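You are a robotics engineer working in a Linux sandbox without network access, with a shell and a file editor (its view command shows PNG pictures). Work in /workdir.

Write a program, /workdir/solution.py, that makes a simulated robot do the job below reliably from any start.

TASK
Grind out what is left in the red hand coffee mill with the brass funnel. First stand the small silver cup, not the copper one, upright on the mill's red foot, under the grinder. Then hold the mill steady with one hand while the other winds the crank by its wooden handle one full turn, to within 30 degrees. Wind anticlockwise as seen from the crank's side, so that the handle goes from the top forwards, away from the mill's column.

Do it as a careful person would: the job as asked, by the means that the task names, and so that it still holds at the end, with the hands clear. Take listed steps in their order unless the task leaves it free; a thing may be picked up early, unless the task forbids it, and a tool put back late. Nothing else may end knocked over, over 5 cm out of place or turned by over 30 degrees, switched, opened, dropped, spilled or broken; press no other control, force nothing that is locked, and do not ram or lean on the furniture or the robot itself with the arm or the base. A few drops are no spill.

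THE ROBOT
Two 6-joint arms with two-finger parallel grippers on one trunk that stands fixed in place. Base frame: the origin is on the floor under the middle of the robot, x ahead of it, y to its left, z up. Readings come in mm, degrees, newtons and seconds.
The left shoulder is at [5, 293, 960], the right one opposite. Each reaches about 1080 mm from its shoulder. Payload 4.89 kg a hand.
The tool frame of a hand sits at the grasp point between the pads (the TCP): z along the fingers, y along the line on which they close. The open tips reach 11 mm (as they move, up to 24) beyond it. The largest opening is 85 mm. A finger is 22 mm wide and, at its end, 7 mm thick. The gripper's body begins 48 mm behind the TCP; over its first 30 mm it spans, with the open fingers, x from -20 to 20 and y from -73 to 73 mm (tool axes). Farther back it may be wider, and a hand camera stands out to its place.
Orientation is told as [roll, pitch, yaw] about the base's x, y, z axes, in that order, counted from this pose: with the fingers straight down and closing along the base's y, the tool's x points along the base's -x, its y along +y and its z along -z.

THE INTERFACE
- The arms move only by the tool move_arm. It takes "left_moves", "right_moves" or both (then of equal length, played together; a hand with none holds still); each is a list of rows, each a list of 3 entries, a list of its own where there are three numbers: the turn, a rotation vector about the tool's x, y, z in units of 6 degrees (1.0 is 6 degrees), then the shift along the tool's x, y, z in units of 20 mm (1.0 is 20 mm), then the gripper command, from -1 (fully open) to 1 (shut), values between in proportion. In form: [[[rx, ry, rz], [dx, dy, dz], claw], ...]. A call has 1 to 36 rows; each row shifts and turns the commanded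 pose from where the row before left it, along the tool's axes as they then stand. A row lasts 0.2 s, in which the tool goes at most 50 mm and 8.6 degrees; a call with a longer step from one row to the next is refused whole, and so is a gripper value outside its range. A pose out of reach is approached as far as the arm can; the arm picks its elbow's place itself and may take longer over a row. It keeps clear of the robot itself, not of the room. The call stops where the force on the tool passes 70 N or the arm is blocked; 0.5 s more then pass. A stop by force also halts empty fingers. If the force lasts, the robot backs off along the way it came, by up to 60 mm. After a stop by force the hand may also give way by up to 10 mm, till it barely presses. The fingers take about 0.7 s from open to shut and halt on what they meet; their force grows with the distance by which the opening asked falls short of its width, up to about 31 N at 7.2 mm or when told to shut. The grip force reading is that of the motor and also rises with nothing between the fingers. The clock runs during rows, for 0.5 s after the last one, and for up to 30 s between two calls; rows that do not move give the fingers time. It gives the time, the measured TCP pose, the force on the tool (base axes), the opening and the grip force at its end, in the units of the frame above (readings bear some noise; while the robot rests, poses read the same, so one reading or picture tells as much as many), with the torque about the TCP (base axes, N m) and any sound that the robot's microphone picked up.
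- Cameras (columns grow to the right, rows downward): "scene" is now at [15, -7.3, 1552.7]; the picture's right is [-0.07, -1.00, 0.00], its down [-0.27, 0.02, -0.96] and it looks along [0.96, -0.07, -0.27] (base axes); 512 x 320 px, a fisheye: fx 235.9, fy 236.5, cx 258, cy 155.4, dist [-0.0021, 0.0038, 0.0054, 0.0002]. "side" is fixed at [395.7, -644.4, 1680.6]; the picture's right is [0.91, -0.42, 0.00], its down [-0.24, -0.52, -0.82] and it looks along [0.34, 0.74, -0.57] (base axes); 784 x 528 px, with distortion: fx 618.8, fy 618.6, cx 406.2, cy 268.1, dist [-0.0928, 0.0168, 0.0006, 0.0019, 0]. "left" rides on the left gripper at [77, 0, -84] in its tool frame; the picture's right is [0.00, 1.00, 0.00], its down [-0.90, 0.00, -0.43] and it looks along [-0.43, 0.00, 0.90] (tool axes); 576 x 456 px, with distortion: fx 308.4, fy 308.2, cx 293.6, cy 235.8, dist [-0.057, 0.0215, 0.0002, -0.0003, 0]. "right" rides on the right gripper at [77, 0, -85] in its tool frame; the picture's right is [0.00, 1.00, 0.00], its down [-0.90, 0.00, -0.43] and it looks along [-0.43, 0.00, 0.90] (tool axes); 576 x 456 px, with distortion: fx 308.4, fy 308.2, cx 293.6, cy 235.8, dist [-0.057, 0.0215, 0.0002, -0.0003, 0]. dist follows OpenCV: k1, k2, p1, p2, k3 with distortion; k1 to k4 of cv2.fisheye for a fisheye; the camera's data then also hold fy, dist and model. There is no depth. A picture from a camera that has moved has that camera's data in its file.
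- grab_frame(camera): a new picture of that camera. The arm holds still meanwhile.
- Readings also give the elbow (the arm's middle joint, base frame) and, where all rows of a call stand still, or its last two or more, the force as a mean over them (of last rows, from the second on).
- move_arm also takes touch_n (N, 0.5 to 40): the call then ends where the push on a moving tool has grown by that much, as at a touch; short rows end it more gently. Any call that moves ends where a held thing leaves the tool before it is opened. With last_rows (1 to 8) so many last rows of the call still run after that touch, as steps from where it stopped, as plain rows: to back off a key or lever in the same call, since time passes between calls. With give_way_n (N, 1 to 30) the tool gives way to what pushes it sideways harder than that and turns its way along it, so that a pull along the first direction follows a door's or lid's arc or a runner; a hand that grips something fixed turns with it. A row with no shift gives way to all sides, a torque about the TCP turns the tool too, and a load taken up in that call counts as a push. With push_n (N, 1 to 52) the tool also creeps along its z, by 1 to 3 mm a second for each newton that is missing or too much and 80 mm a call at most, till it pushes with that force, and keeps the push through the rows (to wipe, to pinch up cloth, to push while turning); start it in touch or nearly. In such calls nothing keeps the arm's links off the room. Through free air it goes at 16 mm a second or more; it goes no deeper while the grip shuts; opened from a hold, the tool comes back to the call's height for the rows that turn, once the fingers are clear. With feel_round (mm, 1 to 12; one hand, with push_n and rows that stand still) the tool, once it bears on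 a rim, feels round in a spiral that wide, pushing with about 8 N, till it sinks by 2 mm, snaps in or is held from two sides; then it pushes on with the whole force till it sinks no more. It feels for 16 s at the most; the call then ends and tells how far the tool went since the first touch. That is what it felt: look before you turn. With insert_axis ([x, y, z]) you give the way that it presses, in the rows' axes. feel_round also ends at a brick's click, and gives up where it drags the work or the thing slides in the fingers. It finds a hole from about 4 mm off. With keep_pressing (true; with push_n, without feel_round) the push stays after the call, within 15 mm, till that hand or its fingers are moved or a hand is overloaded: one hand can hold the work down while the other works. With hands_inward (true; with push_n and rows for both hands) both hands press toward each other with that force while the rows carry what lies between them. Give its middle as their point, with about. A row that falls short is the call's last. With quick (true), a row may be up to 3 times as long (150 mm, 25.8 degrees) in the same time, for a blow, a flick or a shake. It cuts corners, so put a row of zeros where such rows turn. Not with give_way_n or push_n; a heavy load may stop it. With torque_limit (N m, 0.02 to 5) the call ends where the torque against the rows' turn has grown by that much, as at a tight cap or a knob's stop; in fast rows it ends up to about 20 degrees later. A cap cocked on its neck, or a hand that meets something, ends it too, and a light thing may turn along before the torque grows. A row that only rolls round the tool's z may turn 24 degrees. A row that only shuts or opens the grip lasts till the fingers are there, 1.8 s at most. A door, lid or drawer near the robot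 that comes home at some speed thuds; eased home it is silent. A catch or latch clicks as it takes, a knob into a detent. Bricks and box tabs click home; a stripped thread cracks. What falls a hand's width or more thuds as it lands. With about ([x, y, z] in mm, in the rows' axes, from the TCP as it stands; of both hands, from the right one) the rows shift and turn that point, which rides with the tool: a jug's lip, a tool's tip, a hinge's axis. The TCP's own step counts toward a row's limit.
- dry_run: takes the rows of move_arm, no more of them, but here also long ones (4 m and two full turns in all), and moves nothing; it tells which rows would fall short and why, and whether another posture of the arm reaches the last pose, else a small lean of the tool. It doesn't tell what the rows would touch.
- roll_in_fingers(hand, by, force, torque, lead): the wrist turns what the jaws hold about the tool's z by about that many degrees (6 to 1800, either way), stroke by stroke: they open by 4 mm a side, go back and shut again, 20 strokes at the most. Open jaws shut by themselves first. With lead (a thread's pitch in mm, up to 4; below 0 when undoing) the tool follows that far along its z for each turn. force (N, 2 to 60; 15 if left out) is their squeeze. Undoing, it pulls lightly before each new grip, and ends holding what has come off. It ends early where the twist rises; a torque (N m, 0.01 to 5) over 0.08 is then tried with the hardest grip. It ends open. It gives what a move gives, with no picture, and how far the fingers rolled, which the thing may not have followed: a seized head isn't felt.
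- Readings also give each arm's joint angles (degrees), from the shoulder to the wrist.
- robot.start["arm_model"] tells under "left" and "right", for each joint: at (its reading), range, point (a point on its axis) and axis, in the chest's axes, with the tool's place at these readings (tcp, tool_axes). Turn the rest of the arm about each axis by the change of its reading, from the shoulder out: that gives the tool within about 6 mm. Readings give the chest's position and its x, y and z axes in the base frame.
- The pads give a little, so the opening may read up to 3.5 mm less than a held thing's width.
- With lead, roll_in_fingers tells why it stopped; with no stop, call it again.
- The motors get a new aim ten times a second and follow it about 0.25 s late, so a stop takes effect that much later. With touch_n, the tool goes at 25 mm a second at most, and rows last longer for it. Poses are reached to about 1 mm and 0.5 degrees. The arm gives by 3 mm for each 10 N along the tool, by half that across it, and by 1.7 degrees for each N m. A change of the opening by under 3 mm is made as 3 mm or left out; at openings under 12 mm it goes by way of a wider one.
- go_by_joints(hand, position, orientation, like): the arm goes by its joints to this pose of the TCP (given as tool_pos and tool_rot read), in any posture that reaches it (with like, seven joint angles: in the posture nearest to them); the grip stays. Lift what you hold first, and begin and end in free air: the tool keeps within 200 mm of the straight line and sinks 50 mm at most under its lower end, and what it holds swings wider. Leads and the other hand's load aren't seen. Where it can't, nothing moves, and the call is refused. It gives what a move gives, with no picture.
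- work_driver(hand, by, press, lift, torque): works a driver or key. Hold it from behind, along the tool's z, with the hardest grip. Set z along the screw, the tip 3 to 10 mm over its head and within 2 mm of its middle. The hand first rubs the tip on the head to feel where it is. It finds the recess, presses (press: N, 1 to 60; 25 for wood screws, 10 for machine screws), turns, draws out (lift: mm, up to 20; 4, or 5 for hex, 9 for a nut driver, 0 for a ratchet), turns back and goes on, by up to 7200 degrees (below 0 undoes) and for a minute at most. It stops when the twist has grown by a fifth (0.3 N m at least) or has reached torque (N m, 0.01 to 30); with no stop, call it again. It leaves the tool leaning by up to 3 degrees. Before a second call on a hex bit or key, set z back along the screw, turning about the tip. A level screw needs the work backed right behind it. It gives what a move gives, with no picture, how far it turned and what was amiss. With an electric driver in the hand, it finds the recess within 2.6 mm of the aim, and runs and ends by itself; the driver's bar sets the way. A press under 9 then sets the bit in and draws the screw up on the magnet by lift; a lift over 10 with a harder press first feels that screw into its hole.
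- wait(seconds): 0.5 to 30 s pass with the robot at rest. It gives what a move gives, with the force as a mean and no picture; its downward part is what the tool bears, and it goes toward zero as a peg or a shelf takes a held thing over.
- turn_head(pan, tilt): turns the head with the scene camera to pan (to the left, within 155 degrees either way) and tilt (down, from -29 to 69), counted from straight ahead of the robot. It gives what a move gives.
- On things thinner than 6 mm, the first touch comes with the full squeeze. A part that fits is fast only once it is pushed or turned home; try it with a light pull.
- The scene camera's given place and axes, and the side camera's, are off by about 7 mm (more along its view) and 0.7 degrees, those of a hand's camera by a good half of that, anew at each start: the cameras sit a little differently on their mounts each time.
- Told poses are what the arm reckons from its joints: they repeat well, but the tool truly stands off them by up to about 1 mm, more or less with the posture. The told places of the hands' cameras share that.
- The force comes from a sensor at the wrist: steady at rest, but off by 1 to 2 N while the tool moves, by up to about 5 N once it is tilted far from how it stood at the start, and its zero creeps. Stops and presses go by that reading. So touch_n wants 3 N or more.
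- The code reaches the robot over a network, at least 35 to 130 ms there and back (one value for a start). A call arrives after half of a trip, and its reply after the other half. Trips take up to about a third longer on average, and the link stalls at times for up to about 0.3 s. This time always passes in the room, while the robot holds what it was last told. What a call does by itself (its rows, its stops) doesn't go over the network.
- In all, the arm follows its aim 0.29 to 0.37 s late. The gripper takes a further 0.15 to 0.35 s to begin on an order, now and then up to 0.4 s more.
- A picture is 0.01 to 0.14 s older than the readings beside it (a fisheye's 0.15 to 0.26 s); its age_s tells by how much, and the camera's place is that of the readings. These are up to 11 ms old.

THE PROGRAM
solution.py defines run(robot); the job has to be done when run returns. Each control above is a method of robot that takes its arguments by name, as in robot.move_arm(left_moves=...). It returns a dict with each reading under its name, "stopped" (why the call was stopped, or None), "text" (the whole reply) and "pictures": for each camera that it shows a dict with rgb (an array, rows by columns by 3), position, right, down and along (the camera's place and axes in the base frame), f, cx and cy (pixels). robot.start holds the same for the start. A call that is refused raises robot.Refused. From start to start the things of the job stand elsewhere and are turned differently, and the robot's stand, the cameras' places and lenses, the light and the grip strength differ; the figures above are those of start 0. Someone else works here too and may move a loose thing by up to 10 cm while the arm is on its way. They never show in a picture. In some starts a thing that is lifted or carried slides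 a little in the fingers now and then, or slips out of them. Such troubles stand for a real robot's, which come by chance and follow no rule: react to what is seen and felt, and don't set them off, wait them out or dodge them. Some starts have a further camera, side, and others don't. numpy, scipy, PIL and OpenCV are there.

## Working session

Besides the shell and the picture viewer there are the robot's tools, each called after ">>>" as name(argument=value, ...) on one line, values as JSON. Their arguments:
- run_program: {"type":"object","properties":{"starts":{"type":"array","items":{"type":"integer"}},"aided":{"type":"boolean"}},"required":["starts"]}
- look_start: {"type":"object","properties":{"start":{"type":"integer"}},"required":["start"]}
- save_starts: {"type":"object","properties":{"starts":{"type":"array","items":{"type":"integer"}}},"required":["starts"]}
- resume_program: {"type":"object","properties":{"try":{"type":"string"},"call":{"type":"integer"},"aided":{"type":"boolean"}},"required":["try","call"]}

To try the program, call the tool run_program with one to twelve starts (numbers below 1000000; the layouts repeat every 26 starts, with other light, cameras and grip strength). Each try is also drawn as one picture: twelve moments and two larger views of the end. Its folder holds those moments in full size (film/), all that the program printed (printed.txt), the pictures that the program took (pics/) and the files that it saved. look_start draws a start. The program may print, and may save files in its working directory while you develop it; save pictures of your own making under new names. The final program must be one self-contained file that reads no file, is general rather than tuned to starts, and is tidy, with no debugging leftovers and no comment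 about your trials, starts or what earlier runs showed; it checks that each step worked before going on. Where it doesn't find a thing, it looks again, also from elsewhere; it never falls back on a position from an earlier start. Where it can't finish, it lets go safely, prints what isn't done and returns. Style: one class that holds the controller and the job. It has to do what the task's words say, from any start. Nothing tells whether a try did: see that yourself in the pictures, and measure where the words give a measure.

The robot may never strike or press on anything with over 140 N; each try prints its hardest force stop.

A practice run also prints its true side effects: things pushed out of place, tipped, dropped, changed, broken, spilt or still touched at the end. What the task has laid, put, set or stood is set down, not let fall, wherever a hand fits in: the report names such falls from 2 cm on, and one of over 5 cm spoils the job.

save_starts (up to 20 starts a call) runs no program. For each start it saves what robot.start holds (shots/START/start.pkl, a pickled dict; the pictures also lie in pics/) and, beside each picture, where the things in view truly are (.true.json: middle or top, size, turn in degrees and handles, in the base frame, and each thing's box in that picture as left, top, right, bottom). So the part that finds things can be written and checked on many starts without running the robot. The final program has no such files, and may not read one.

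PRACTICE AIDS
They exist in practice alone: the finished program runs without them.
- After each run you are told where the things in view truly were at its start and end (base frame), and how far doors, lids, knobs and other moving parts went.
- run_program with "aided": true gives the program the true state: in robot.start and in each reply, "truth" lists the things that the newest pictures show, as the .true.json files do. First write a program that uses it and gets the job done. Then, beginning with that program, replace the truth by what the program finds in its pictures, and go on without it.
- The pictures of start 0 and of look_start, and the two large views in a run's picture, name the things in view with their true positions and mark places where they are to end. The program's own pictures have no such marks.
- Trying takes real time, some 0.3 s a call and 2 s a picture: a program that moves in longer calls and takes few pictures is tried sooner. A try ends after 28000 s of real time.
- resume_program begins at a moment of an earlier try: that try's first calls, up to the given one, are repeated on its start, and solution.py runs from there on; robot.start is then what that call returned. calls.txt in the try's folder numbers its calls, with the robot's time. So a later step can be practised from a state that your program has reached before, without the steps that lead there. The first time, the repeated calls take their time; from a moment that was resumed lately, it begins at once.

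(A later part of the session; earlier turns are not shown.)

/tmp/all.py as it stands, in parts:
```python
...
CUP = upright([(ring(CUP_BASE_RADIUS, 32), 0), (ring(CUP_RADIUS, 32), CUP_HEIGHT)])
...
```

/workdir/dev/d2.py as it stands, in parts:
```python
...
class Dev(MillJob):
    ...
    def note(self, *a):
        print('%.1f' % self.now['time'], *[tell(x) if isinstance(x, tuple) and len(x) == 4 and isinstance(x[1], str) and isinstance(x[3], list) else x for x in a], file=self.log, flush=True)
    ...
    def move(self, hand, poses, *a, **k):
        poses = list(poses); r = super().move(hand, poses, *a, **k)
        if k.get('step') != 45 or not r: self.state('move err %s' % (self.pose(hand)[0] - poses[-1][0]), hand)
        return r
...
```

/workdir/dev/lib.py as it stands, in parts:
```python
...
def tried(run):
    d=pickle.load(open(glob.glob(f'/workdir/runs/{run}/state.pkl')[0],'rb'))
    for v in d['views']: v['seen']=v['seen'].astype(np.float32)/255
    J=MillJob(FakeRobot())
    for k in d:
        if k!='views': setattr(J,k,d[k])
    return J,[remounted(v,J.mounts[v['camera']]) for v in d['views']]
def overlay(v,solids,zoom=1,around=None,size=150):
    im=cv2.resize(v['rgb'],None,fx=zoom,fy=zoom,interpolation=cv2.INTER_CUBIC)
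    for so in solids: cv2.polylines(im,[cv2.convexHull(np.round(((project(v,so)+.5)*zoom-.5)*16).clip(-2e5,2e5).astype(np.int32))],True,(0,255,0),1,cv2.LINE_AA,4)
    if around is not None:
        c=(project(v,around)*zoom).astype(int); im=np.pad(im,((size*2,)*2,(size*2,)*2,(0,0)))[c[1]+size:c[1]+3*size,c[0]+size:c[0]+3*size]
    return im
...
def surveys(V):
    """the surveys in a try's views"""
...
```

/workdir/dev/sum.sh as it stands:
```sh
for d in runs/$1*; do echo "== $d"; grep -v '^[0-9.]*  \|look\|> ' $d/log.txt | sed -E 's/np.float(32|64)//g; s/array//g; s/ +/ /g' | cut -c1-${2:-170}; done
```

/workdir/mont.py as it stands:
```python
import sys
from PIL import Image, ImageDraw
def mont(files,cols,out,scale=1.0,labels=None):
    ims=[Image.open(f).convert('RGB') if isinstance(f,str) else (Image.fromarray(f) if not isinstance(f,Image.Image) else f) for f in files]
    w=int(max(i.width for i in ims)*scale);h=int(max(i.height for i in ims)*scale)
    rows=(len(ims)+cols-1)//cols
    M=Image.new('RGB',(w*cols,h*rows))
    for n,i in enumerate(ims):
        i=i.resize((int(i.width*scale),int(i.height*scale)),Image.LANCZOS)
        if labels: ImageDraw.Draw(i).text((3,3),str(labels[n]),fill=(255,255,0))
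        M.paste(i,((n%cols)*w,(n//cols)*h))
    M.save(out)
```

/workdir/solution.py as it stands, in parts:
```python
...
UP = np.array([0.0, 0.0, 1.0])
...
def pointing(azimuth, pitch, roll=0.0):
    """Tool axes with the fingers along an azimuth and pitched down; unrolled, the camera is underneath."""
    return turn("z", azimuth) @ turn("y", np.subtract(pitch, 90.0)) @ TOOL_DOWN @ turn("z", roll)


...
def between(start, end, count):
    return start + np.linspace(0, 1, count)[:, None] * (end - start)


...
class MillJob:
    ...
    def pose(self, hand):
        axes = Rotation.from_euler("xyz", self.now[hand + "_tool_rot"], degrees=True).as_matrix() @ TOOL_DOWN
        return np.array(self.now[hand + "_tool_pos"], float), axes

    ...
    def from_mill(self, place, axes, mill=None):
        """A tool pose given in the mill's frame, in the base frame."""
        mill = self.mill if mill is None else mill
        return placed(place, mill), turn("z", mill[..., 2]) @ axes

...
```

```bash
cd /workdir && for s in 4 5 15; do echo == $s; sed -E 's/np.float(32|64)//g; s/array//g; s/ +/ /g; s/\| F \[[^]]*\] w [0-9.]*//' runs/019_start$s/log.txt | grep -v ' look ' | awk '/> drag_mill/{p=1} p' | cut -c1-200 | head -26; done
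```

```text
== 4
101.2 > drag_mill
101.2 > approach right
115.4 grip 54 right [ 748.3 -651.4 1034.9] F [ 0. -0.9 -0.1] T [0.06, 0.0, 0.01] w 54.4 0.1  CUP [769.0, -764.0, 959.0] -27.0 0 MILL [762.0, -767.0, 1053.0] 126.0 0 CR -0.0
122.1 mill [-1.5 2.9 0.1] 0.49
125.8 move err [ 0.3 0.2 -0.5] right [ 694.1 -796.6 1014.5] F [-0.5 -0.5 0.2] T [0.0, 0.04, 0.06] w 54.4 0.1  CUP [769.0, -764.0, 959.0] -27.0 0 MILL [762.0, -767.0, 1053.0] 126.0 0 CR -0.0
127.4 grip 0 right [ 692.3 -797.5 1014.7] F [-5.2 -2.5 0.7] T [0.2, 0.04, -0.41] w 32.8 33.9  CUP [769.0, -764.0, 959.0] -27.0 0 MILL [762.0, -767.0, 1053.0] 126.0 0 CR 0.0
128.4 move err [ 0. -0.1 0. ] right [ 692.3 -797.6 1014.7] F [ 0.5 -0.8 0.4] T [0.15, 0.13, -0.24] w 32.8 34.1  CUP [769.0, -764.0, 959.0] -27.0 0 MILL [762.0, -767.0, 1053.0] 126.0 0 CR 0.0
130.2 move err [-2.6 1. -0.4] right [ 701.6 -811.9 1014.6] F [-8.8 5.2 -0.1] T [0.3, -0.03, -0.48] w 32.8 33.4  CUP [773.0, -769.0, 959.0] -21.0 0 MILL [766.0, -772.0, 1053.0] 132.0 0 CR -3.4
130.2 want [ 774.1 -770.4 133.3]
131.8 move err [-3. 0.5 -0.7] right [ 713.5 -826.9 1014.3] F [-8.2 2.3 -0.9] T [0.04, -0.36, -0.48] w 32.8 33.4  CUP [778.0, -773.0, 959.0] -14.0 0 MILL [770.0, -777.0, 1053.0] 139.0 0 CR -10.2
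131.8 want [ 780.3 -776.2 140.8]
134.2 move err [-3. -6.7 -2.4] right [ 745.2 -812. 1012.6] F [ -5.8 -12.7 -0.6] T [0.38, -0.11, -0.46] w 32.8 34.2  CUP [802.0, -749.0, 959.0] -7.0 0 MILL [793.0, -754.0, 1053.0] 146.0 0 CR -16.9
134.2 want [ 804.7 -746.2 148.3]
137.4 move err [-3. -5.4 -3.5] right [ 778.4 -786.5 1011.5] F [ -7. -11.5 -1.1] T [0.04, 0.01, -0.71] w 32.8 33.9  CUP [825.0, -714.0, 959.0] 1.0 0 MILL [816.0, -722.0, 1053.0] 154.0 0 CR -22.3
137.4 want [ 829.8 -715.2 155.8]
143.8 move err [-2. -7.5 -5.6] right [ 796.9 -666.1 1009.4] F [ -5.6 -11.9 -1.5] T [-0.13, -0.06, -0.44] w 32.8 33.4  CUP [848.0, -592.0, 959.0] -1.0 0 MILL [837.0, -602.0, 1053.0] 155.0 0 CR -29.2
143.8 want [ 847.3 -592.7 155.8]
150.2 move err [-1.5 -9.4 -7.3] right [ 814.9 -545.5 1007.7] F [ -1.5 -14. -2.8] T [-0.11, -0.1, -0.39] w 32.8 33.5  CUP [870.0, -469.0, 959.0] -3.0 0 MILL [857.0, -483.0, 1053.0] 155.0 0 CR -36.8
150.2 want [ 864.8 -470.2 155.8]
153.4 move err [ 2.2 -5.1 -7.1] right [ 777.7 -524.6 1007.9] F [ 9.6 -5.3 -0.8] T [0.25, 0.25, 0.04] w 32.8 33.9  CUP [852.0, -464.0, 959.0] -17.0 0 MILL [835.0, -475.0, 1053.0] 142.0 0 CR -37.8
153.4 want [ 839.3 -468.3 140.8]
156.6 move err [ 1.9 -5.1 -6.7] right [ 743.6 -501.1 1008.3] F [ 8.2 -8.3 -0.4] T [0.19, -0.01, 0.67] w 32.8 34.1  CUP [832.0, -463.0, 959.0] -31.0 0 MILL [813.0, -470.0, 1053.0] 127.0 0 CR -39.0
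156.6 want [ 816.6 -463. 125.8]
158.4 grip 54 right [ 743.6 -501.1 1008.3] F [ 0.6 -1.3 -0.2] T [0.04, 0.04, 0.01] w 53.6 0.0  CUP [832.0, -463.0, 959.0] -31.0 0 MILL [813.0, -470.0, 1053.0] 127.0 0 CR -39.1
160.6 move err [-1.3 -2.9 -3.6] right [ 704.5 -450.5 1035.7] F [ 0.6 -1.3 0.4] T [0.1, 0.07, 0.01] w 53.6 0.1  CUP [832.0, -463.0, 959.0] -31.0 0 MILL [813.0, -470.0, 1053.0] 127.0 0 CR -39.1
160.6 > take_stock
== 5
120.0 > drag_mill
120.0 > approach right
151.5 grip 54 right [ 585.9 -791.6 1035.3] F [ 1.4 0.1 -1.2] T [-0.14, 0.2, -0.23] w 54.0 0.1  CUP [532.0, -894.0, 959.0] 25.0 0 MILL [525.0, -891.0, 1053.0] 71.0 0 CR -0.0
156.8 mill [1.4 2.8 4.3] 0.24
156.8 TROUBLE the mill is not where it was
156.8 > take_stock
199.1 seen [ 533.1 -892.5 71.3] 0.8010175240248728 -2.0
199.1 on foot 0.26504397
199.1 stock [ 533.1 -892.5 71.3] [ 532.7 -888. 929. ] 0.0 [ 385.3 -755.8 915. ] -44.90575852355499
199.1 [ 50. 300.] 30.0 82 576
199.1 [ 50. 325.] 30.0 81 607
199.1 [ 50. 275.] 30.0 86 561
199.1 [ 50. 350.] 30.0 80 621
199.1 [ 50. 250.] 30.0 116 589
199.1 [ 70. 350.] 45.0 90 594
199.1 [ 50. 350.] 45.0 86 602
199.1 [ 70. 375.] 45.0 84 617
199.1 [ 50. 375.] 30.0 81 653
199.1 [ 50. 400.] 60.0 107 608
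199.1 [ 50. 375.] 45.0 79 625
199.1 [ 50. 400.] 45.0 78 648
199.1 [ 50. 375.] 60.0 119 597
199.1 [ 70. 325.] 45.0 106 571
199.1 > drag_mill
199.1 > approach right
199.1 grip 54 right [ 384.9 -368.4 1320.3] F [ 0.7 -0.2 -0.3] T [0.01, 0.06, 0.01] w 54.0 0.1  CUP [532.0, -894.0, 959.0] 25.0 0 MILL [525.0, -891.0, 1053.0] 71.0 0 CR -0.0
== 15
167.6 > drag_mill
167.6 > approach left
167.6 grip 85 left [ 672.4 406.6 1034.6] F [ 1.5 -0.6 0.8] T [0.08, 0.19, 0.0] w 85.2 0.2  CUP [772.0, 349.0, 959.0] 32.0 0 MILL [777.0, 345.0, 1053.0] -118.0 0 CR 0.0
183.9 mill [-1.5 0.8 -0.3] 0.64
187.6 move err [ 0.6 -0.6 1.1] left [ 750. 359.6 1058.1] F [ 1.4 -1. 2.9] T [0.18, 0.37, 0.1] w 85.2 0.0  CUP [772.0, 349.0, 959.0] 32.0 0 MILL [777.0, 345.0, 1053.0] -118.0 0 CR 0.0
190.0 grip 0 left [ 750.1 359.8 1057.8] F [ 1.7 -2. 2.5] T [0.5, 0.18, 0.04] w 70.0 34.1  CUP [772.0, 349.0, 959.0] 32.0 0 MILL [777.0, 345.0, 1053.0] -118.0 0 CR -0.0
193.4 move err [ 3.6 -0.9 -2.5] left [ 696. 373.5 1054.5] F [13.7 -4.2 2.4] T [0.21, 0.37, 0.47] w 70.0 33.4  CUP [724.0, 361.0, 959.0] 33.0 0 MILL [731.0, 356.0, 1053.0] -117.0 0 CR -0.5
193.4 want [713.6 363.2 242.1]
196.5 move err [ 3.7 -1. -4.9] left [ 639. 387.7 1052.1] F [13.5 -3.9 -1. ] T [0.32, 0.55, 0.36] w 70.0 33.5  CUP [672.0, 372.0, 959.0] 33.0 0 MILL [681.0, 366.0, 1053.0] -116.0 0 CR -1.1
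196.5 want [656.5 377.5 242.1]
200.5 move err [-3.3 -1.1 -3. ] left [ 672.3 437.3 1054. ] F [-6.3 -3.5 1.4] T [0.48, 0.18, 0.38] w 70.0 33.7  CUP [700.0, 414.0, 959.0] 7.0 0 MILL [700.0, 403.0, 1053.0] -140.0 0 CR 23.1
200.5 want [690.9 419.9 219.6]
204.4 move err [-4.1 0.9 -1.9] left [ 727.8 469.7 1055.1] F [-12. 4.3 3.5] T [0.5, 0.48, -0.3] w 70.0 33.6  CUP [748.0, 441.0, 959.0] -18.0 0 MILL [739.0, 432.0, 1053.0] -163.0 0 CR 84.9
204.4 want [739. 445.9 197.1]
207.6 move err [-1.2 5.2 -3.1] left [ 730.7 421.5 1053.9] F [-0.1 14.5 0. ] T [0.36, 0.26, 0.19] w 70.0 34.2  CUP [749.0, 398.0, 959.0] -18.0 0 MILL [741.0, 389.0, 1053.0] -162.0 0 CR 100.5
207.6 want [739. 393.4 197.1]
210.7 move err [-0.9 4.5 -4. ] left [ 731. 368.3 1053. ] F [-2. 12.8 -1.6] T [0.51, 0.14, -0.03] w 70.0 33.9  CUP [748.0, 349.0, 959.0] -17.0 0 MILL [740.0, 341.0, 1053.0] -162.0 0 CR 115.9
210.7 want [739. 340.9 197.1]
213.1 move err [ 0.2 2.7 -3.7] left [ 712.1 358.8 1053.3] F [11.5 8.6 -3.2] T [0.68, 0.35, 0.71] w 70.0 33.6  CUP [731.0, 342.0, 959.0] -11.0 0 MILL [724.0, 333.0, 1053.0] -155.0 0 CR 118.1
213.1 want [721.9 334.3 204.6]
215.4 move err [ 0.2 2.9 -3.5] left [ 693.2 348.8 1053.5] F [7.3 8. 0.9] T [0.32, 0.29, 0.21] w 70.0 33.4  CUP [714.0, 335.0, 959.0] -3.0 0 MILL [708.0, 325.0, 1053.0] -148.0 0 CR 120.1
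215.4 want [705.8 325.6 212.1]
218.2 grip 85 left [ 693. 348.9 1053.5] F [ 1. -0.4 2.4] T [0.26, 0.18, 0.0] w 84.8 0.1  CUP [714.0, 335.0, 959.0] -3.0 0 MILL [708.0, 325.0, 1053.0] -148.0 0 CR 120.2
220.4 move err [-1.8 -1.3 -0.1] left [ 658.8 395.2 1081.8] F [ 0.9 -0.8 2.9] T [0.33, 0.22, 0.04] w 84.8 0.1  CUP [714.0, 335.0, 959.0] -3.0 0 MILL [708.0, 325.0, 1053.0] -148.0 0 CR 120.2
220.4 > take_stock
263.2 seen [704.5 331.8 212.2] 0.7489583333333333 82.0
```

View /workdir/runs/019_start4/film.png

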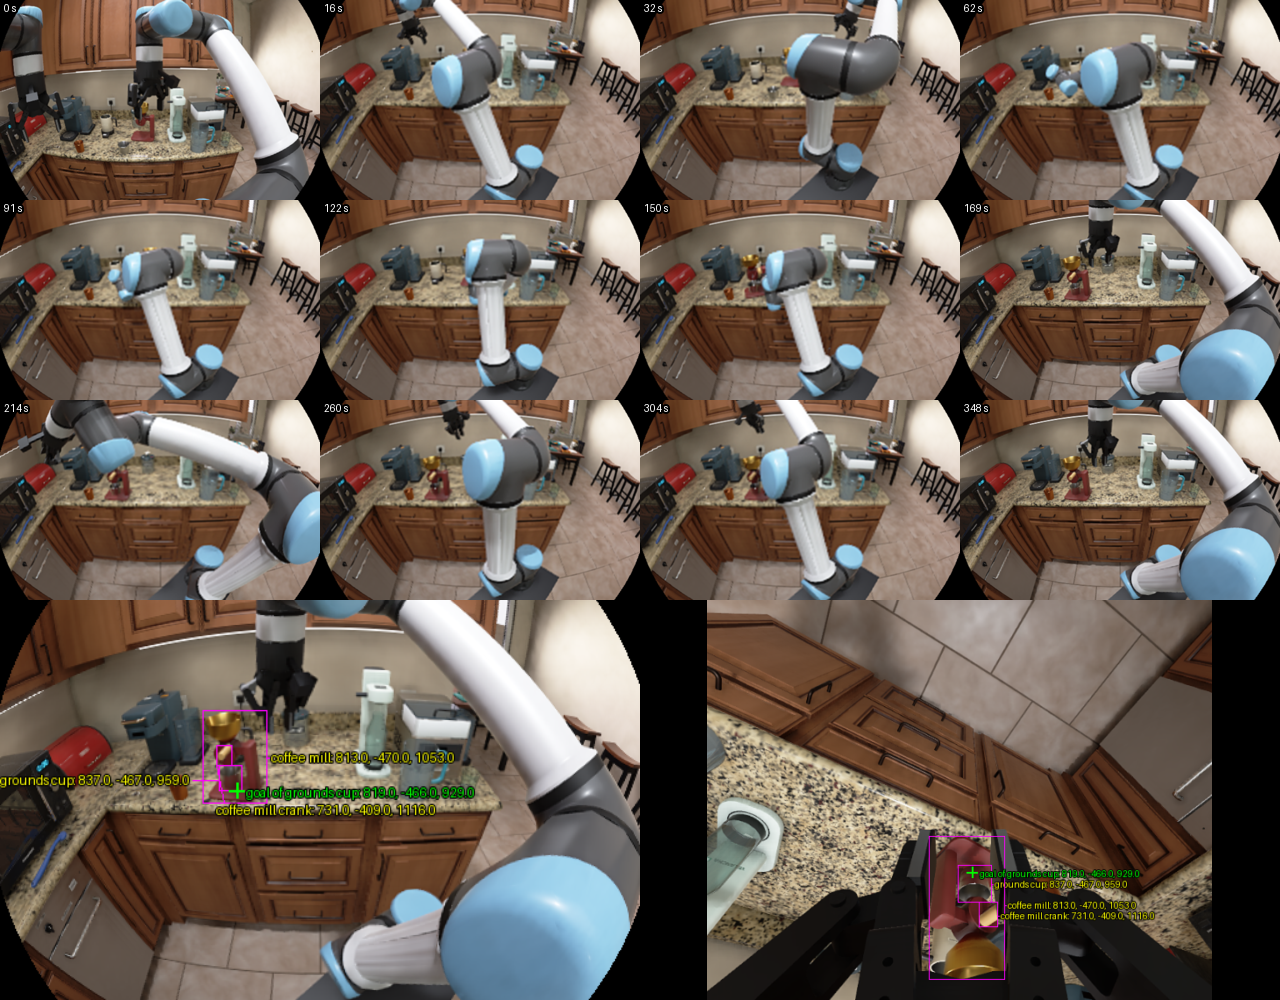

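```bash
cd /workdir && grep -n "" runs/019_start15/calls.txt | awk -F: '{print $2 $3}' | sed -n 60,100p | cut -c1-120; echo; grep -n "" runs/019_start4/calls.txt | awk -F: '{print $2 $3}' | sed -n 48,70p | cut -c1-120
```

```text
60 113.0 s move_arm
61 123.2 s move_arm
62 123.2 s grab_frame
63 127.1 s move_arm
64 129.6 s move_arm
65 131.0 s move_arm
66 139.2 s move_arm
67 146.8 s move_arm
68 149.2 s move_arm
69 150.5 s move_arm
70 153.8 s move_arm
71 153.9 s grab_frame
72 155.7 s move_arm
73 157.5 s move_arm
74 159.5 s move_arm
75 162.6 s move_arm
76 164.5 s move_arm
77 166.3 s move_arm
78 167.6 s move_arm
79 167.7 s grab_frame
80 183.9 s move_arm
81 184.1 s grab_frame
82 184.2 s grab_frame
83 187.6 s move_arm
84 190.0 s move_arm
85 193.4 s move_arm
86 196.5 s move_arm
87 200.5 s move_arm
88 204.4 s move_arm
89 207.6 s move_arm
90 210.7 s move_arm
91 213.1 s move_arm
92 215.4 s move_arm
93 218.2 s move_arm
94 220.4 s move_arm
95 224.8 s move_arm
96 224.9 s grab_frame
97 229.9 s move_arm
98 229.9 s grab_frame
99 232.7 s move_arm
100 232.8 s grab_frame

48 115.4 s move_arm
49 117.3 s move_arm
50 119.7 s move_arm
51 122.1 s move_arm
52 122.2 s grab_frame
53 122.3 s grab_frame
54 125.8 s move_arm
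55 127.4 s move_arm
56 128.4 s move_arm
57 130.2 s move_arm
58 131.8 s move_arm
59 134.2 s move_arm
60 137.4 s move_arm
61 143.8 s move_arm
62 150.2 s move_arm
63 153.4 s move_arm
64 156.6 s move_arm
65 158.4 s move_arm
66 160.6 s move_arm
67 164.9 s move_arm
68 169.1 s move_arm
69 169.2 s grab_frame
70 173.9 s move_arm
```

```bash
cd /workdir && cat > dev/e1.py <<'E'

def run(robot):
    J = Dev(robot); J.opening['left'] = 0.0
    place, axes = np.array([0, -24, 142.]), pointing(90, 22, 0)
    A, B = np.array([656.5, 377.5, 242.1]), np.array([739, 445.9, 197.1])
    p, ax = J.pose('left'); 
    if abs((J.from_mill(place, axes, A)[1].T @ ax)[0, 0] - 1) > 0.5: axes = pointing(90, 22, 180)
    J.aim['left'] = J.from_mill(place, axes, A)
    def go(a, b, step, dz=0):
        J.note('STEP', step, dz)
        for ms in np.split(between(a, b, 9)[1:], 2):
            ps, axs = J.from_mill(place, axes, ms)
            J.move('left', zip(ps + dz * UP, axs), step=step, swing=0.4 * step, loaded=True)
    for step in (1, 2, 20):
        go(A, B, step); go(B, A, step)
E
cat src/*.py dev/d2.py dev/e1.py > solution.py
```

```text
(no output)
```

>>> resume_program(try="019_start15", call=86, aided=true)

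```text
start 15: the program ran to its end; ended at 289 s after 16 calls; force stops 0; side effects: mill is still touched; picture: runs/020_start15/film.png
truly, at the start (base frame, mm): grounds cup middle [762.0, 603.0, 945.0], turned 31.0 degrees; coffee mill foot top [770.0, 349.0, 929.0], turned -118.0 degrees; coffee mill middle [777.0, 345.0, 1053.0], turned -118.0 degrees; coffee mill crank middle [723.0, 261.0, 1129.0], turned to -0.0 degrees (shut 0.0, open 360.0)
truly, at the end (base frame, mm): grounds cup middle [643.0, 391.0, 959.0], turned 34.0 degrees; coffee mill foot top [650.0, 387.0, 929.0], turned -117.0 degrees; coffee mill middle [656.0, 383.0, 1053.0], turned -117.0 degrees; coffee mill crank middle [556.0, 323.0, 1058.0], turned to 104.3 degrees (shut 0.0, open 360.0); carbonating bottle middle [835.0, 130.0, 1045.0], turned -90.0 degrees; tea cabinet top drawer middle [826.0, 400.0, 778.0], slid to 0.0 (shut 0.0, open 420.0); soda maker head middle [845.0, 132.0, 1226.0], slid to 0.7 (shut 0.0, open 41.0); fizz button middle [835.0, 130.0, 1254.0], slid to -0.0 (shut 0.0, open 2.0); soda maker middle [885.0, 130.0, 1105.0], turned -90.0 degrees; water pitcher middle [675.0, -17.0, 1010.0], turned -90.0 degrees; frother button middle [872.0, 715.0, 941.0], slid to -0.0 (shut 0.0, open 2.0); frother jug middle [950.0, 685.0, 1005.0], turned -90.0 degrees
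truly, parts that move: coffee mill crank turns from 0 (shut) to 360 (open) degrees: -0 at the start, -1.1 to 104.3 on the way, 104.3 at the end; brewer lid turns from 0 (shut) to 95 (open) degrees: -0 at the start, -0 to -0 on the way, -0 at the end; fizz button slides from 0 (shut) to 2 (open) mm: -0 at the start, -0 to -0 on the way, -0 at the end; soda maker head slides from 0 (shut) to 41 (open) mm: 0.7 at the start, 0.7 to 0.7 on the way, 0.7 at the end; ice maker lid turns from 0 (shut) to 92 (open) degrees: -0 at the start, -0 to -0 on the way, -0 at the end; ice maker power button slides from 0 (shut) to 2 (open) mm: -0 at the start, -0 to -0 on the way, -0 at the end; frother button slides from 0 (shut) to 2 (open) mm: -0 at the start, -0 to -0 on the way, -0 at the end; tea cabinet top drawer slides from 0 (shut) to 420 (open) mm: 0 at the start, 0 to 0 on the way, 0 at the end
```

```bash
cd /workdir && cat > dev/lg.sh <<'E'
sed -E 's/np.float(32|64)//g; s/array//g; s/ +/ /g; s/\| F \[[^]]*\] w [0-9.]*//' runs/$1/log.txt | grep -v ' look ' | cut -c1-${2:-210}
E
sh dev/lg.sh 020_start15
```

```text
196.5 STEP 1 0
210.8 move err [-2.8 0.9 -3.7] left [ 679.7 431.1 1053.3] F [-8.6 -0.3 0.8] T [0.59, 0.16, 0.1] w 70.0 33.7  CUP [704.0, 405.0, 959.0] 9.0 0 MILL [709.0, 396.0, 1053.0] -140.0 0 CR -1.1
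225.1 move err [-0.7 -0.4 -2.4] left [ 731.2 468.4 1054.6] F [-11.1 -2.5 3.3] T [0.31, -0.14, -0.13] w 70.0 34.0  CUP [742.0, 436.0, 959.0] -14.0 0 MILL [744.0, 425.0, 1053.0] -163.0 0 CR -1.1
225.1 STEP 1 0
239.4 move err [ 0.5 4.9 -1.5] left [ 683. 435.1 1055.5] F [ 3.5 12.4 2.9] T [0.2, 0.29, 0.32] w 70.0 33.7  CUP [705.0, 410.0, 959.0] 8.0 0 MILL [710.0, 402.0, 1053.0] -141.0 0 CR -1.1
253.7 move err [ 1.1 3.7 -1.3] left [ 636.4 392.4 1055.7] F [11.6 10.2 2.2] T [0.34, 0.55, 0.1] w 70.0 33.7  CUP [666.0, 378.0, 959.0] 32.0 0 MILL [674.0, 373.0, 1053.0] -118.0 0 CR -1.1
253.7 STEP 2 0
260.8 move err [-2.5 -0.1 -0.8] left [ 680. 430.1 1056.2] F [-4.5 -3.2 2.2] T [0.37, 0.23, 0.88] w 70.0 33.4  CUP [700.0, 407.0, 959.0] 9.0 0 MILL [706.0, 399.0, 1053.0] -140.0 0 CR -1.1
268.0 move err [-2.8 -0.3 -0.7] left [ 729.1 468.5 1056.3] F [-13.6 -2.5 2.7] T [0.35, -0.09, 0.28] w 70.0 33.6  CUP [740.0, 440.0, 959.0] -13.0 0 MILL [741.0, 431.0, 1053.0] -162.0 0 CR -0.9
268.0 STEP 2 0
275.1 move err [ 0.4 5.5 -0.8] left [ 682.9 435.7 1056.2] F [ 5. 12.4 2.4] T [0.22, 0.22, 0.27] w 70.0 33.9  CUP [701.0, 415.0, 959.0] 9.0 0 MILL [706.0, 407.0, 1053.0] -141.0 0 CR -0.9
282.3 move err [ 1.1 4.2 -0.7] left [ 636.4 392.9 1056.3] F [ 7.8 12.3 2.7] T [0.14, 0.64, 0.19] w 70.0 33.6  CUP [661.0, 381.0, 959.0] 32.0 0 MILL [668.0, 376.0, 1053.0] -118.0 0 CR -0.9
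282.3 STEP 20 0
283.9 move err [-3.5 -1.4 -2.2] left [ 679. 428.8 1054.8] F [-12.9 -3.3 2.3] T [0.21, 0.33, -0.06] w 70.0 34.3  CUP [691.0, 415.0, 959.0] 11.0 0 MILL [697.0, 407.0, 1053.0] -140.0 0 CR 23.4
285.5 move err [-3.1 -0.6 -3.7] left [ 728.8 468.2 1053.3] F [-15.2 -1.8 2.3] T [0.21, -0.01, -0.51] w 70.0 34.1  CUP [733.0, 454.0, 959.0] -11.0 0 MILL [736.0, 443.0, 1053.0] -163.0 0 CR 63.6
285.5 STEP 20 0
287.0 move err [-0.2 5.7 -4. ] left [ 682.3 435.9 1053. ] F [ 4. 13.3 -1.9] T [0.33, 0.29, 0.35] w 70.0 33.6  CUP [689.0, 430.0, 959.0] 11.0 0 MILL [697.0, 418.0, 1053.0] -140.0 0 CR 84.7
288.8 move err [ 0.5 5. -4.1] left [ 635.8 393.7 1052.9] F [ 4.9 13.7 -1.9] T [0.08, 0.79, 0.53] w 70.0 34.2  CUP [643.0, 391.0, 959.0] 34.0 0 MILL [656.0, 383.0, 1053.0] -117.0 0 CR 104.3
```

```bash
cd /workdir && sh dev/lg.sh 019_start4 | awk '/> drag_mill/{exit} {print}' | grep -v '^[0-9.]* \[' | cut -c1-230; echo; sh dev/sum.sh 019_start4 | tail -12;  sh dev/sum.sh 019_start5 | tail -12; sh dev/sum.sh 019_start15 | tail -22; sh dev/sum.sh 019_start0 | head -12
```

```text
0.0 > take_stock
49.5 seen [ 768.7 -763.9 125.8] 0.852549889135255 0.0
49.5 on foot 0.005610128
49.5 on worktop 0.56977767 0.19642836
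49.5 stock [ 768.7 -763.9 125.8] [ 716.4 -539.4 915. ] 0.0 [ 569.1 -569.1 915. ] -45.00000000000001
49.5 > fetch_cup
49.5 > plan_cup
49.5 ('right', 45.0, (-80.0), (-80.0), ([ 759. , -708.7, 929. ]))
49.5 grip 85 right [ 383.8 -369.4 1319.5] F [ 0.4 -0.2 -0.3] T [0.04, 0.06, 0.01] w 85.2 0.0  CUP [717.0, -540.0, 945.0] -28.0 0 MILL [762.0, -767.0, 1053.0] 126.0 0 CR -0.0
62.3 grip 85 right [ 704. -471.6 1021.5] F [ 0.3 -0.9 0.7] T [0.15, 0.04, -0.02] w 85.2 0.0  CUP [717.0, -540.0, 945.0] -28.0 0 MILL [762.0, -767.0, 1053.0] 126.0 0 CR -0.0
62.3 cup 0.49590048 0.49590048 [ 1.2 -1.5 61. ]
66.2 move err [ 0.5 -0.4 -0.8] right [ 709.4 -492.3 950.2] F [ 0.8 -1.3 0.9] T [0.21, 0.09, -0.04] w 85.2 0.1  CUP [717.0, -540.0, 945.0] -28.0 0 MILL [762.0, -767.0, 1053.0] 126.0 0 CR -0.0
68.8 move err [-0.5 -0.2 -0.1] right [ 716.2 -536.4 950.9] F [ 0.3 -0.9 0.4] T [0.11, 0.06, -0.01] w 85.2 0.1  CUP [717.0, -540.0, 945.0] -28.0 0 MILL [762.0, -767.0, 1053.0] 126.0 0 CR -0.0
70.2 grip 66 right [ 716. -536.2 951.2] F [ 0.5 -0.7 0.3] T [0.06, 0.09, -0.01] w 76.8 32.1  CUP [717.0, -540.0, 945.0] -28.0 0 MILL [762.0, -767.0, 1053.0] 126.0 0 CR -0.0
78.6 move err [-0.9 1. -0.7] right [ 757.5 -704.8 975.3] F [ 0.7 -1. -0.8] T [0.09, 0.09, -0.07] w 76.8 32.0  CUP [759.0, -709.0, 969.0] -28.0 1 MILL [762.0, -767.0, 1053.0] 126.0 0 CR -0.0
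80.9 move err [ 0.1 0.4 20.3] right [ 757.6 -704.4 965.3] F [ 1. -1.4 1.1] T [0.14, 0.13, -0.05] w 76.8 32.3  stopped in row 9 (right hand): the force on the tool changed by as much as was asked; the CUP [759.0
82.4 grip 85 right [ 757.6 -704.4 965.3] F [ 0.7 -1.1 0.5] T [0.15, 0.08, -0.06] w 85.2 0.1  CUP [759.0, -709.0, 959.0] -28.0 0 MILL [762.0, -767.0, 1053.0] 126.0 0 CR -0.0
85.8 move err [ 0. -0.2 0.6] right [ 746.2 -640.6 1035.9] F [ 0.8 -1.3 -0.1] T [0.13, 0.07, -0.06] w 85.2 0.1  CUP [759.0, -709.0, 959.0] -28.0 0 MILL [762.0, -767.0, 1053.0] 126.0 0 CR -0.0
85.8 grip 85 right [ 746.2 -640.6 1035.9] F [ 0.8 -1.3 -0.1] T [0.13, 0.07, -0.06] w 85.2 0.1  CUP [759.0, -709.0, 959.0] -28.0 0 MILL [762.0, -767.0, 1053.0] 126.0 0 CR -0.0
85.8 cup 0.3928168 0.3928168 [-0.4 0.7 61. ]
85.8 > centre_cup right
87.8 grip 34 right [ 746.2 -640.7 1035.7] F [ 1.3 -1.4 -0.2] T [0.13, 0.12, -0.11] w 33.6 0.1  CUP [759.0, -709.0, 959.0] -28.0 0 MILL [762.0, -767.0, 1053.0] 126.0 0 CR -0.0
94.7 move err [-0.4 0.2 0.2] right [ 758.6 -710. 967.1] F [ 0.2 -1. 0.4] T [0.14, 0.03, -0.01] w 33.6 0.1  CUP [769.0, -764.0, 959.0] -27.0 0 MILL [762.0, -767.0, 1053.0] 126.0 0 CR -0.0
94.7 grip 34 right [ 758.6 -710. 967.1] F [ 0.2 -1. 0.4] T [0.14, 0.03, -0.01] w 33.6 0.1  CUP [769.0, -764.0, 959.0] -27.0 0 MILL [762.0, -767.0, 1053.0] 126.0 0 CR -0.0
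97.1 move err [ 0.4 -0.3 0.2] right [ 745.7 -633.8 967.3] F [ 0.5 -1.5 0.3] T [0.16, 0.05, -0.03] w 33.6 0.2  CUP [769.0, -764.0, 959.0] -27.0 0 MILL [762.0, -767.0, 1053.0] 126.0 0 CR -0.0
99.5 grip 85 right [ 745.8 -633.8 967.4] F [ 0.5 -1.4 0.4] T [0.17, 0.06, -0.04] w 85.2 0.1  CUP [769.0, -764.0, 959.0] -27.0 0 MILL [762.0, -767.0, 1053.0] 126.0 0 CR -0.0
101.2 grip 85 right [ 748.4 -651.6 1035.1] F [ 0. -1.2 0.3] T [0.12, 0.02, 0.01] w 85.2 0.0  CUP [769.0, -764.0, 959.0] -27.0 0 MILL [762.0, -767.0, 1053.0] 126.0 0 CR -0.0
101.2 cup 0.3163015 0.3163015 [-0.7 0.9 61. ]

54.0 stock [797.7 9. 182.5] [779.2 294.1 915. ] 0.0 [704. 10.2 915. ] -0.24615166692923288
54.0 ('left', 45.0, (-30.0), (-80.0), ([791.4, 44.5, 929. ]))
68.2 cup 0.4431697 0.4431697 [ 0.7 1.7 61. ]
95.8 cup 0.47183135 0.47183135 [ 0.2 1.1 61. ]
109.3 cup 0.39350805 0.39350805 [ 0.2 1.2 61. ]
109.3 83 right hold [ 0. 83. 168.] az-90 p65 w60 | * 0-120(psi-135 b15) 120-240(psi-180 b45) 240-360(psi135 b15) *
121.9 mill [-2. 2.9 -0.4] 0.77
140.4 mill [ 6.7 -1.7 0.8] 0.53
254.3 seen [797.9 9.3 182.6] 0.78941742383752 359.7571762050547
254.3 on foot 0.28705877
254.3 stock [797.9 9.3 182.6] [797.2 6.1 929. ] 359.7571762050547 [702. 10.2 915. ] -0.24615166692923288
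254.3 end
322.4 on foot 0.10427691
322.4 on worktop 0.209134 0.20003122
322.4 TROUBLE the silver cup is not in sight
364.2 seen [ 634. -581. 101.1] 0.7771775827143822 -48.0
364.2 on foot 0.09546075
364.2 on worktop 0.20550717 0.18873465
364.2 TROUBLE the silver cup is not in sight
403.8 seen [ 633.7 -580.6 101.4] 0.7791878172588832 -46.0
403.8 on foot 0.09898095
403.8 on worktop 0.20591836 0.19571845
403.8 TROUBLE the silver cup is not in sight
403.8 end
167.6 [70. 0.] -30.0 141 450
167.6 [140. -25.] -60.0 238 473
167.6 [190. -25.] -75.0 None None
167.6 [190. -0.] -75.0 None None
167.6 [140. -50.] -45.0 144 388
183.9 mill [-1.5 0.8 -0.3] 0.64
263.2 seen [704.5 331.8 212.2] 0.7489583333333333 82.0
263.2 on foot 0.19518042
263.2 stock [704.5 331.8 212.2] [711.6 336.9 929. ] 82.0 [606. 351.6 915. ] -0.5560452195834636
263.2 108 left hold [ 14. -53. 274.] az0 p90 w6 | * 82-111(psi-157 b30) 111-141(psi-172 b45) 141-199(psi158 b45) 199-243(psi128 b30) 243-301(psi68 b30) 301-360(psi-37 b15
274.2 mill [-0. -0.7 -0.1] 0.93
289.2 mill [ 4.4 0.1 -0.5] 0.69
294.5 TROUBLE the right hand has no hold on the mill
357.2 seen [704.3 331.8 212.3] 0.7634763476347635 124.0
357.2 on foot 0.18390326
357.2 stock [704.3 331.8 212.3] [713. 334.3 929. ] 124.0 [606. 351.6 915. ] -0.5560452195834636
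370.5 TROUBLE the left hand met something on its way
417.3 seen [704.4 331.8 212.3] 0.7664233576642335 122.0
417.3 on foot 0.13422634
417.3 on worktop 0.20584731 0.18583187
417.3 TROUBLE the silver cup is not in sight
417.3 end
== runs/019_start0
53.2 seen [728.4 -99.8 269.1] 0.7920573634859349 2.0
53.2 on foot 0.032231808
53.2 on worktop 0.57958084 0.3189698
53.2 stock [728.4 -99.8 269.1] [642.5 356. 915. ] 0.0 [ 608. -100.7 915. ] 0.30394827798343105
53.2 ('left', 45.0, (10.0), (0.0), ([692.4, -99.8, 929. ]))
67.7 cup 0.010881636 0.4321385 [ 0.1 -5.7 61. ]
67.7 TROUBLE the cup is not where it should be
109.4 seen [728.6 -99.6 269. ] 0.7971590909090909 2.0
109.4 on foot 0.01814804
109.4 on worktop 0.5756278 0.34205455
109.4 stock [728.6 -99.6 269. ] [668.4 290.7 915. ] 0.0 [ 608. -100.7 915. ] 0.30394827798343105
```

```bash
cd /workdir && sh dev/lg.sh 019_start4 | awk '/160.6 > take/{p=1} p' | cut -c1-230; echo; sh dev/lg.sh 019_start15 | awk '/357.2 stock/{p=1} p' | cut -c1-250
```

```text
160.6 > take_stock
204.4 seen [ 820.2 -465.3 127.3] 0.7089601046435579 -40.0
204.4 on foot 0.18593492
204.4 stock [ 820.2 -465.3 127.3] [ 829.4 -461.3 929. ] -40.0 [ 570.5 -570.5 915. ] -45.00000000000001
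204.4 > centre_cup right
209.8 grip 28 right [ 385.2 -368.1 1320. ] F [-0.3 0.2 -0.5] T [-0.02, -0.05, 0.01] w 27.6 0.2  CUP [832.0, -463.0, 959.0] -31.0 0 MILL [813.0, -470.0, 1053.0] 127.0 0 CR -39.1
221.9 move err [-10.3 23. 13.8] right [ 848.2 -411.7 1006.9] F [ 0.5 -1.5 0.9] T [0.07, 0.03, 0.02] w 27.6 0.0  stopped in row 3 (right hand): the force on the tool changed by as much as was asked; the CUP [837
221.9 TROUBLE the right hand met something on its way
221.9 grip 28 right [ 848.2 -411.7 1006.9] F [ 0.5 -1.5 0.9] T [0.07, 0.03, 0.02] w 27.6 0.0  stopped in row 3 (right hand): the force on the tool changed by as much as was asked; the CUP [837.0, -469.0, 959.0]
223.1 move err [ 0. 0.8 -0.7] right [ 842.9 -400.2 1007.9] F [ 0.6 -1.3 0.2] T [0.08, 0.04, 0.0] w 27.6 0.0  CUP [837.0, -467.0, 959.0] -28.0 0 MILL [813.0, -470.0, 1053.0] 127.0 0 CR -39.1
223.1 > take_stock
266.8 seen [ 820.1 -465.2 127.3] 0.7288503253796096 -40.0
266.8 on foot 0.10859037
266.8 on worktop 0.21213667 0.21189001
266.8 TROUBLE the silver cup is not in sight
266.8 > take_stock
308.2 seen [ 820.3 -465.4 127.2] 0.7820121951219512 -38.0
308.2 on foot 0.10703878
308.2 on worktop 0.21557032 0.19114596
308.2 TROUBLE the silver cup is not in sight
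308.2 > take_stock
347.5 seen [ 820.2 -465.3 127.2] 0.7225806451612903 -40.0
347.5 on foot 0.11675567
347.5 on worktop 0.21986046 0.202461
347.5 TROUBLE the silver cup is not in sight
347.5 end

357.2 stock [704.3 331.8 212.3] [713. 334.3 929. ] 124.0 [606. 351.6 915. ] -0.5560452195834636
357.2 > centre_cup left
362.5 grip 28 left [ 384.9 368.3 1320.2] F [ 0.5 -0.3 0. ] T [0.05, 0.09, 0.03] w 28.1 0.1  CUP [714.0, 335.0, 959.0] -3.0 0 MILL [708.0, 325.0, 1053.0] -148.0 0 CR 122.8
370.5 move err [-4. 23.5 8.8] left [ 745.5 372.8 1001.9] F [ 0. -1.3 4.1] T [0.44, 0.07, 0.1] w 28.1 0.3  stopped in row 4 (left hand): the force on the tool changed by as much as was asked; the c CUP [726.0, 3
370.5 TROUBLE the left hand met something on its way
370.5 grip 28 left [ 745.5 372.8 1001.9] F [ 0. -1.3 4.1] T [0.44, 0.07, 0.1] w 28.1 0.3  stopped in row 4 (left hand): the force on the tool changed by as much as was asked; the c CUP [726.0, 331.0, 959.0] 9.0
371.7 move err [ 0.2 0.4 -0.1] left [ 742.6 387. 1007.2] F [ 0. -0.7 3.1] T [0.41, 0.08, 0.09] w 28.1 0.0  CUP [727.0, 333.0, 959.0] 10.0 0 MILL [708.0, 325.0, 1053.0] -148.0 0 CR 122.9
371.7 > take_stock
417.3 seen [704.4 331.8 212.3] 0.7664233576642335 122.0
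417.3 on foot 0.13422634
417.3 on worktop 0.20584731 0.18583187
417.3 TROUBLE the silver cup is not in sight
417.3 end
```

```bash
cd /workdir && grep -h -A1 "on foot" runs/01[89]*/log.txt | awk '/on foot/{if(p!="")print p, "-"; p=$4; next} /on worktop/{print p, $4, $5; p=""; next} {if(p!="")print p,"-"; p=""}' | sort -n | awk '{printf "%.2f/%s ", $1, ($2=="-"?"-":sprintf("%.2f,%.2f",$2,$3))}'; echo; cat > dev/t21.py <<'E'
exec(open('/workdir/dev/lib.py').read())
J,V=tried('019_start4'); S=surveys(V)[1]
cup=np.array([832,-463,929.])
ims=[overlay(v,[CUP+cup],2,cup+50*UP,120) for v in S]
import cv2
rows=[np.hstack(ims[i:i+6]+[np.zeros_like(ims[0])]*(6-len(ims[i:i+6]))) for i in (0,6)]
cv2.imwrite('/workdir/v/a.png',np.vstack(rows)[...,::-1])
E
python dev/t21.py
```

```text
0.00/0.49,0.26 0.01/0.57,0.20 0.01/0.58,0.26 0.01/0.59,0.26 0.01/0.50,0.28 0.01/0.56,0.25 0.01/0.54,0.26 0.01/0.57,0.26 0.02/0.61,0.22 0.02/0.58,0.34 0.02/0.48,0.23 0.02/0.44,0.24 0.02/0.56,0.22 0.02/0.52,0.34 0.02/0.50,0.35 0.02/0.55,0.36 0.03/0.53,0.36 0.03/0.52,0.34 0.03/0.49,0.18 0.03/0.58,0.25 0.03/0.54,0.28 0.03/0.51,0.28 0.03/0.60,0.23 0.03/0.56,0.23 0.03/0.60,0.23 0.03/0.58,0.32 0.05/0.59,0.24 0.10/0.21,0.19 0.10/0.21,0.20 0.10/0.21,0.20 0.11/0.22,0.19 0.11/0.21,0.21 0.12/0.22,0.20 0.13/0.21,0.19 0.18/- 0.19/- 0.20/- 0.21/- 0.27/- 0.27/- 0.28/- 0.29/- 0.29/- 0.30/- 0.31/- 0.32/- 0.33/- 0.33/- 0.33/- 0.37/- 0.39/- 0.40/- 0.40/- 0.43/- 0.44/- 0.45/- 0.45/- 0.48/- Traceback (most recent call last):
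  File "/workdir/dev/t21.py", line 6, in <module>
    rows=[np.hstack(ims[i:i+6]+[np.zeros_like(ims[0])]*(6-len(ims[i:i+6]))) for i in (0,6)]
          ~~~~~~~~~^^^^^^^^^^^^^^^^^^^^^^^^^^^^^^^^^^^^^^^^^^^^^^^^^^^^^^^^
    return _nx.concatenate(arrs, 1, dtype=dtype, casting=casting)
           ~~~~~~~~~~~~~~~^^^^^^^^^^^^^^^^^^^^^^^^^^^^^^^^^^^^^^^
ValueError: all the input array dimensions except for the concatenation axis must match exactly, but along dimension 0, the array at index 0 has size 0 and the array at index 1 has size 240
```

View /workdir/v/a.png

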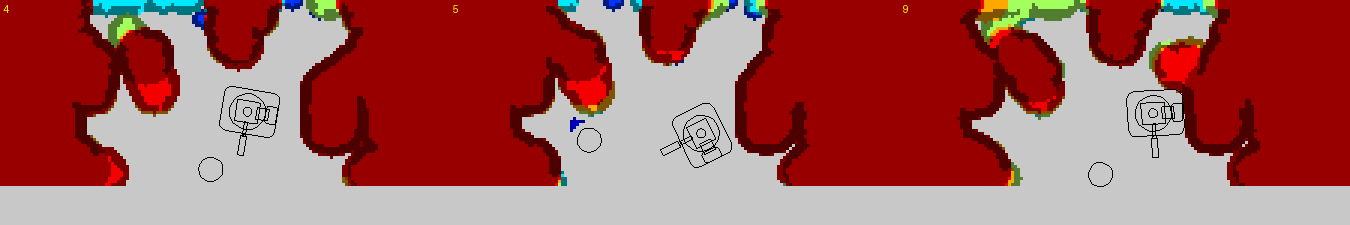

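```bash
cd /workdir && cat >> dev/lib.py <<'E'
def sheet(ims,cols,path='/workdir/v/a.png'):
    h,w=max(i.shape[0] for i in ims),max(i.shape[1] for i in ims)
    ims=[np.pad(i,((0,h-i.shape[0]),(0,w-i.shape[1]),(0,0))) for i in ims]; ims+=[ims[0]*0]*(-len(ims)%cols)
    cv2.imwrite(path,np.vstack([np.hstack(ims[i:i+cols]) for i in range(0,len(ims),cols)])[...,::-1].astype(np.uint8))
E
cat > dev/t21.py <<'E'
exec(open('/workdir/dev/lib.py').read())
J,V=tried('019_start4'); S=surveys(V)[2]
cup=np.array([837,-467,929.])
sheet([overlay(v,[CUP+cup],2,cup+50*UP,110) for v in S],6)
E
python dev/t21.py
```

```text
(no output)
```

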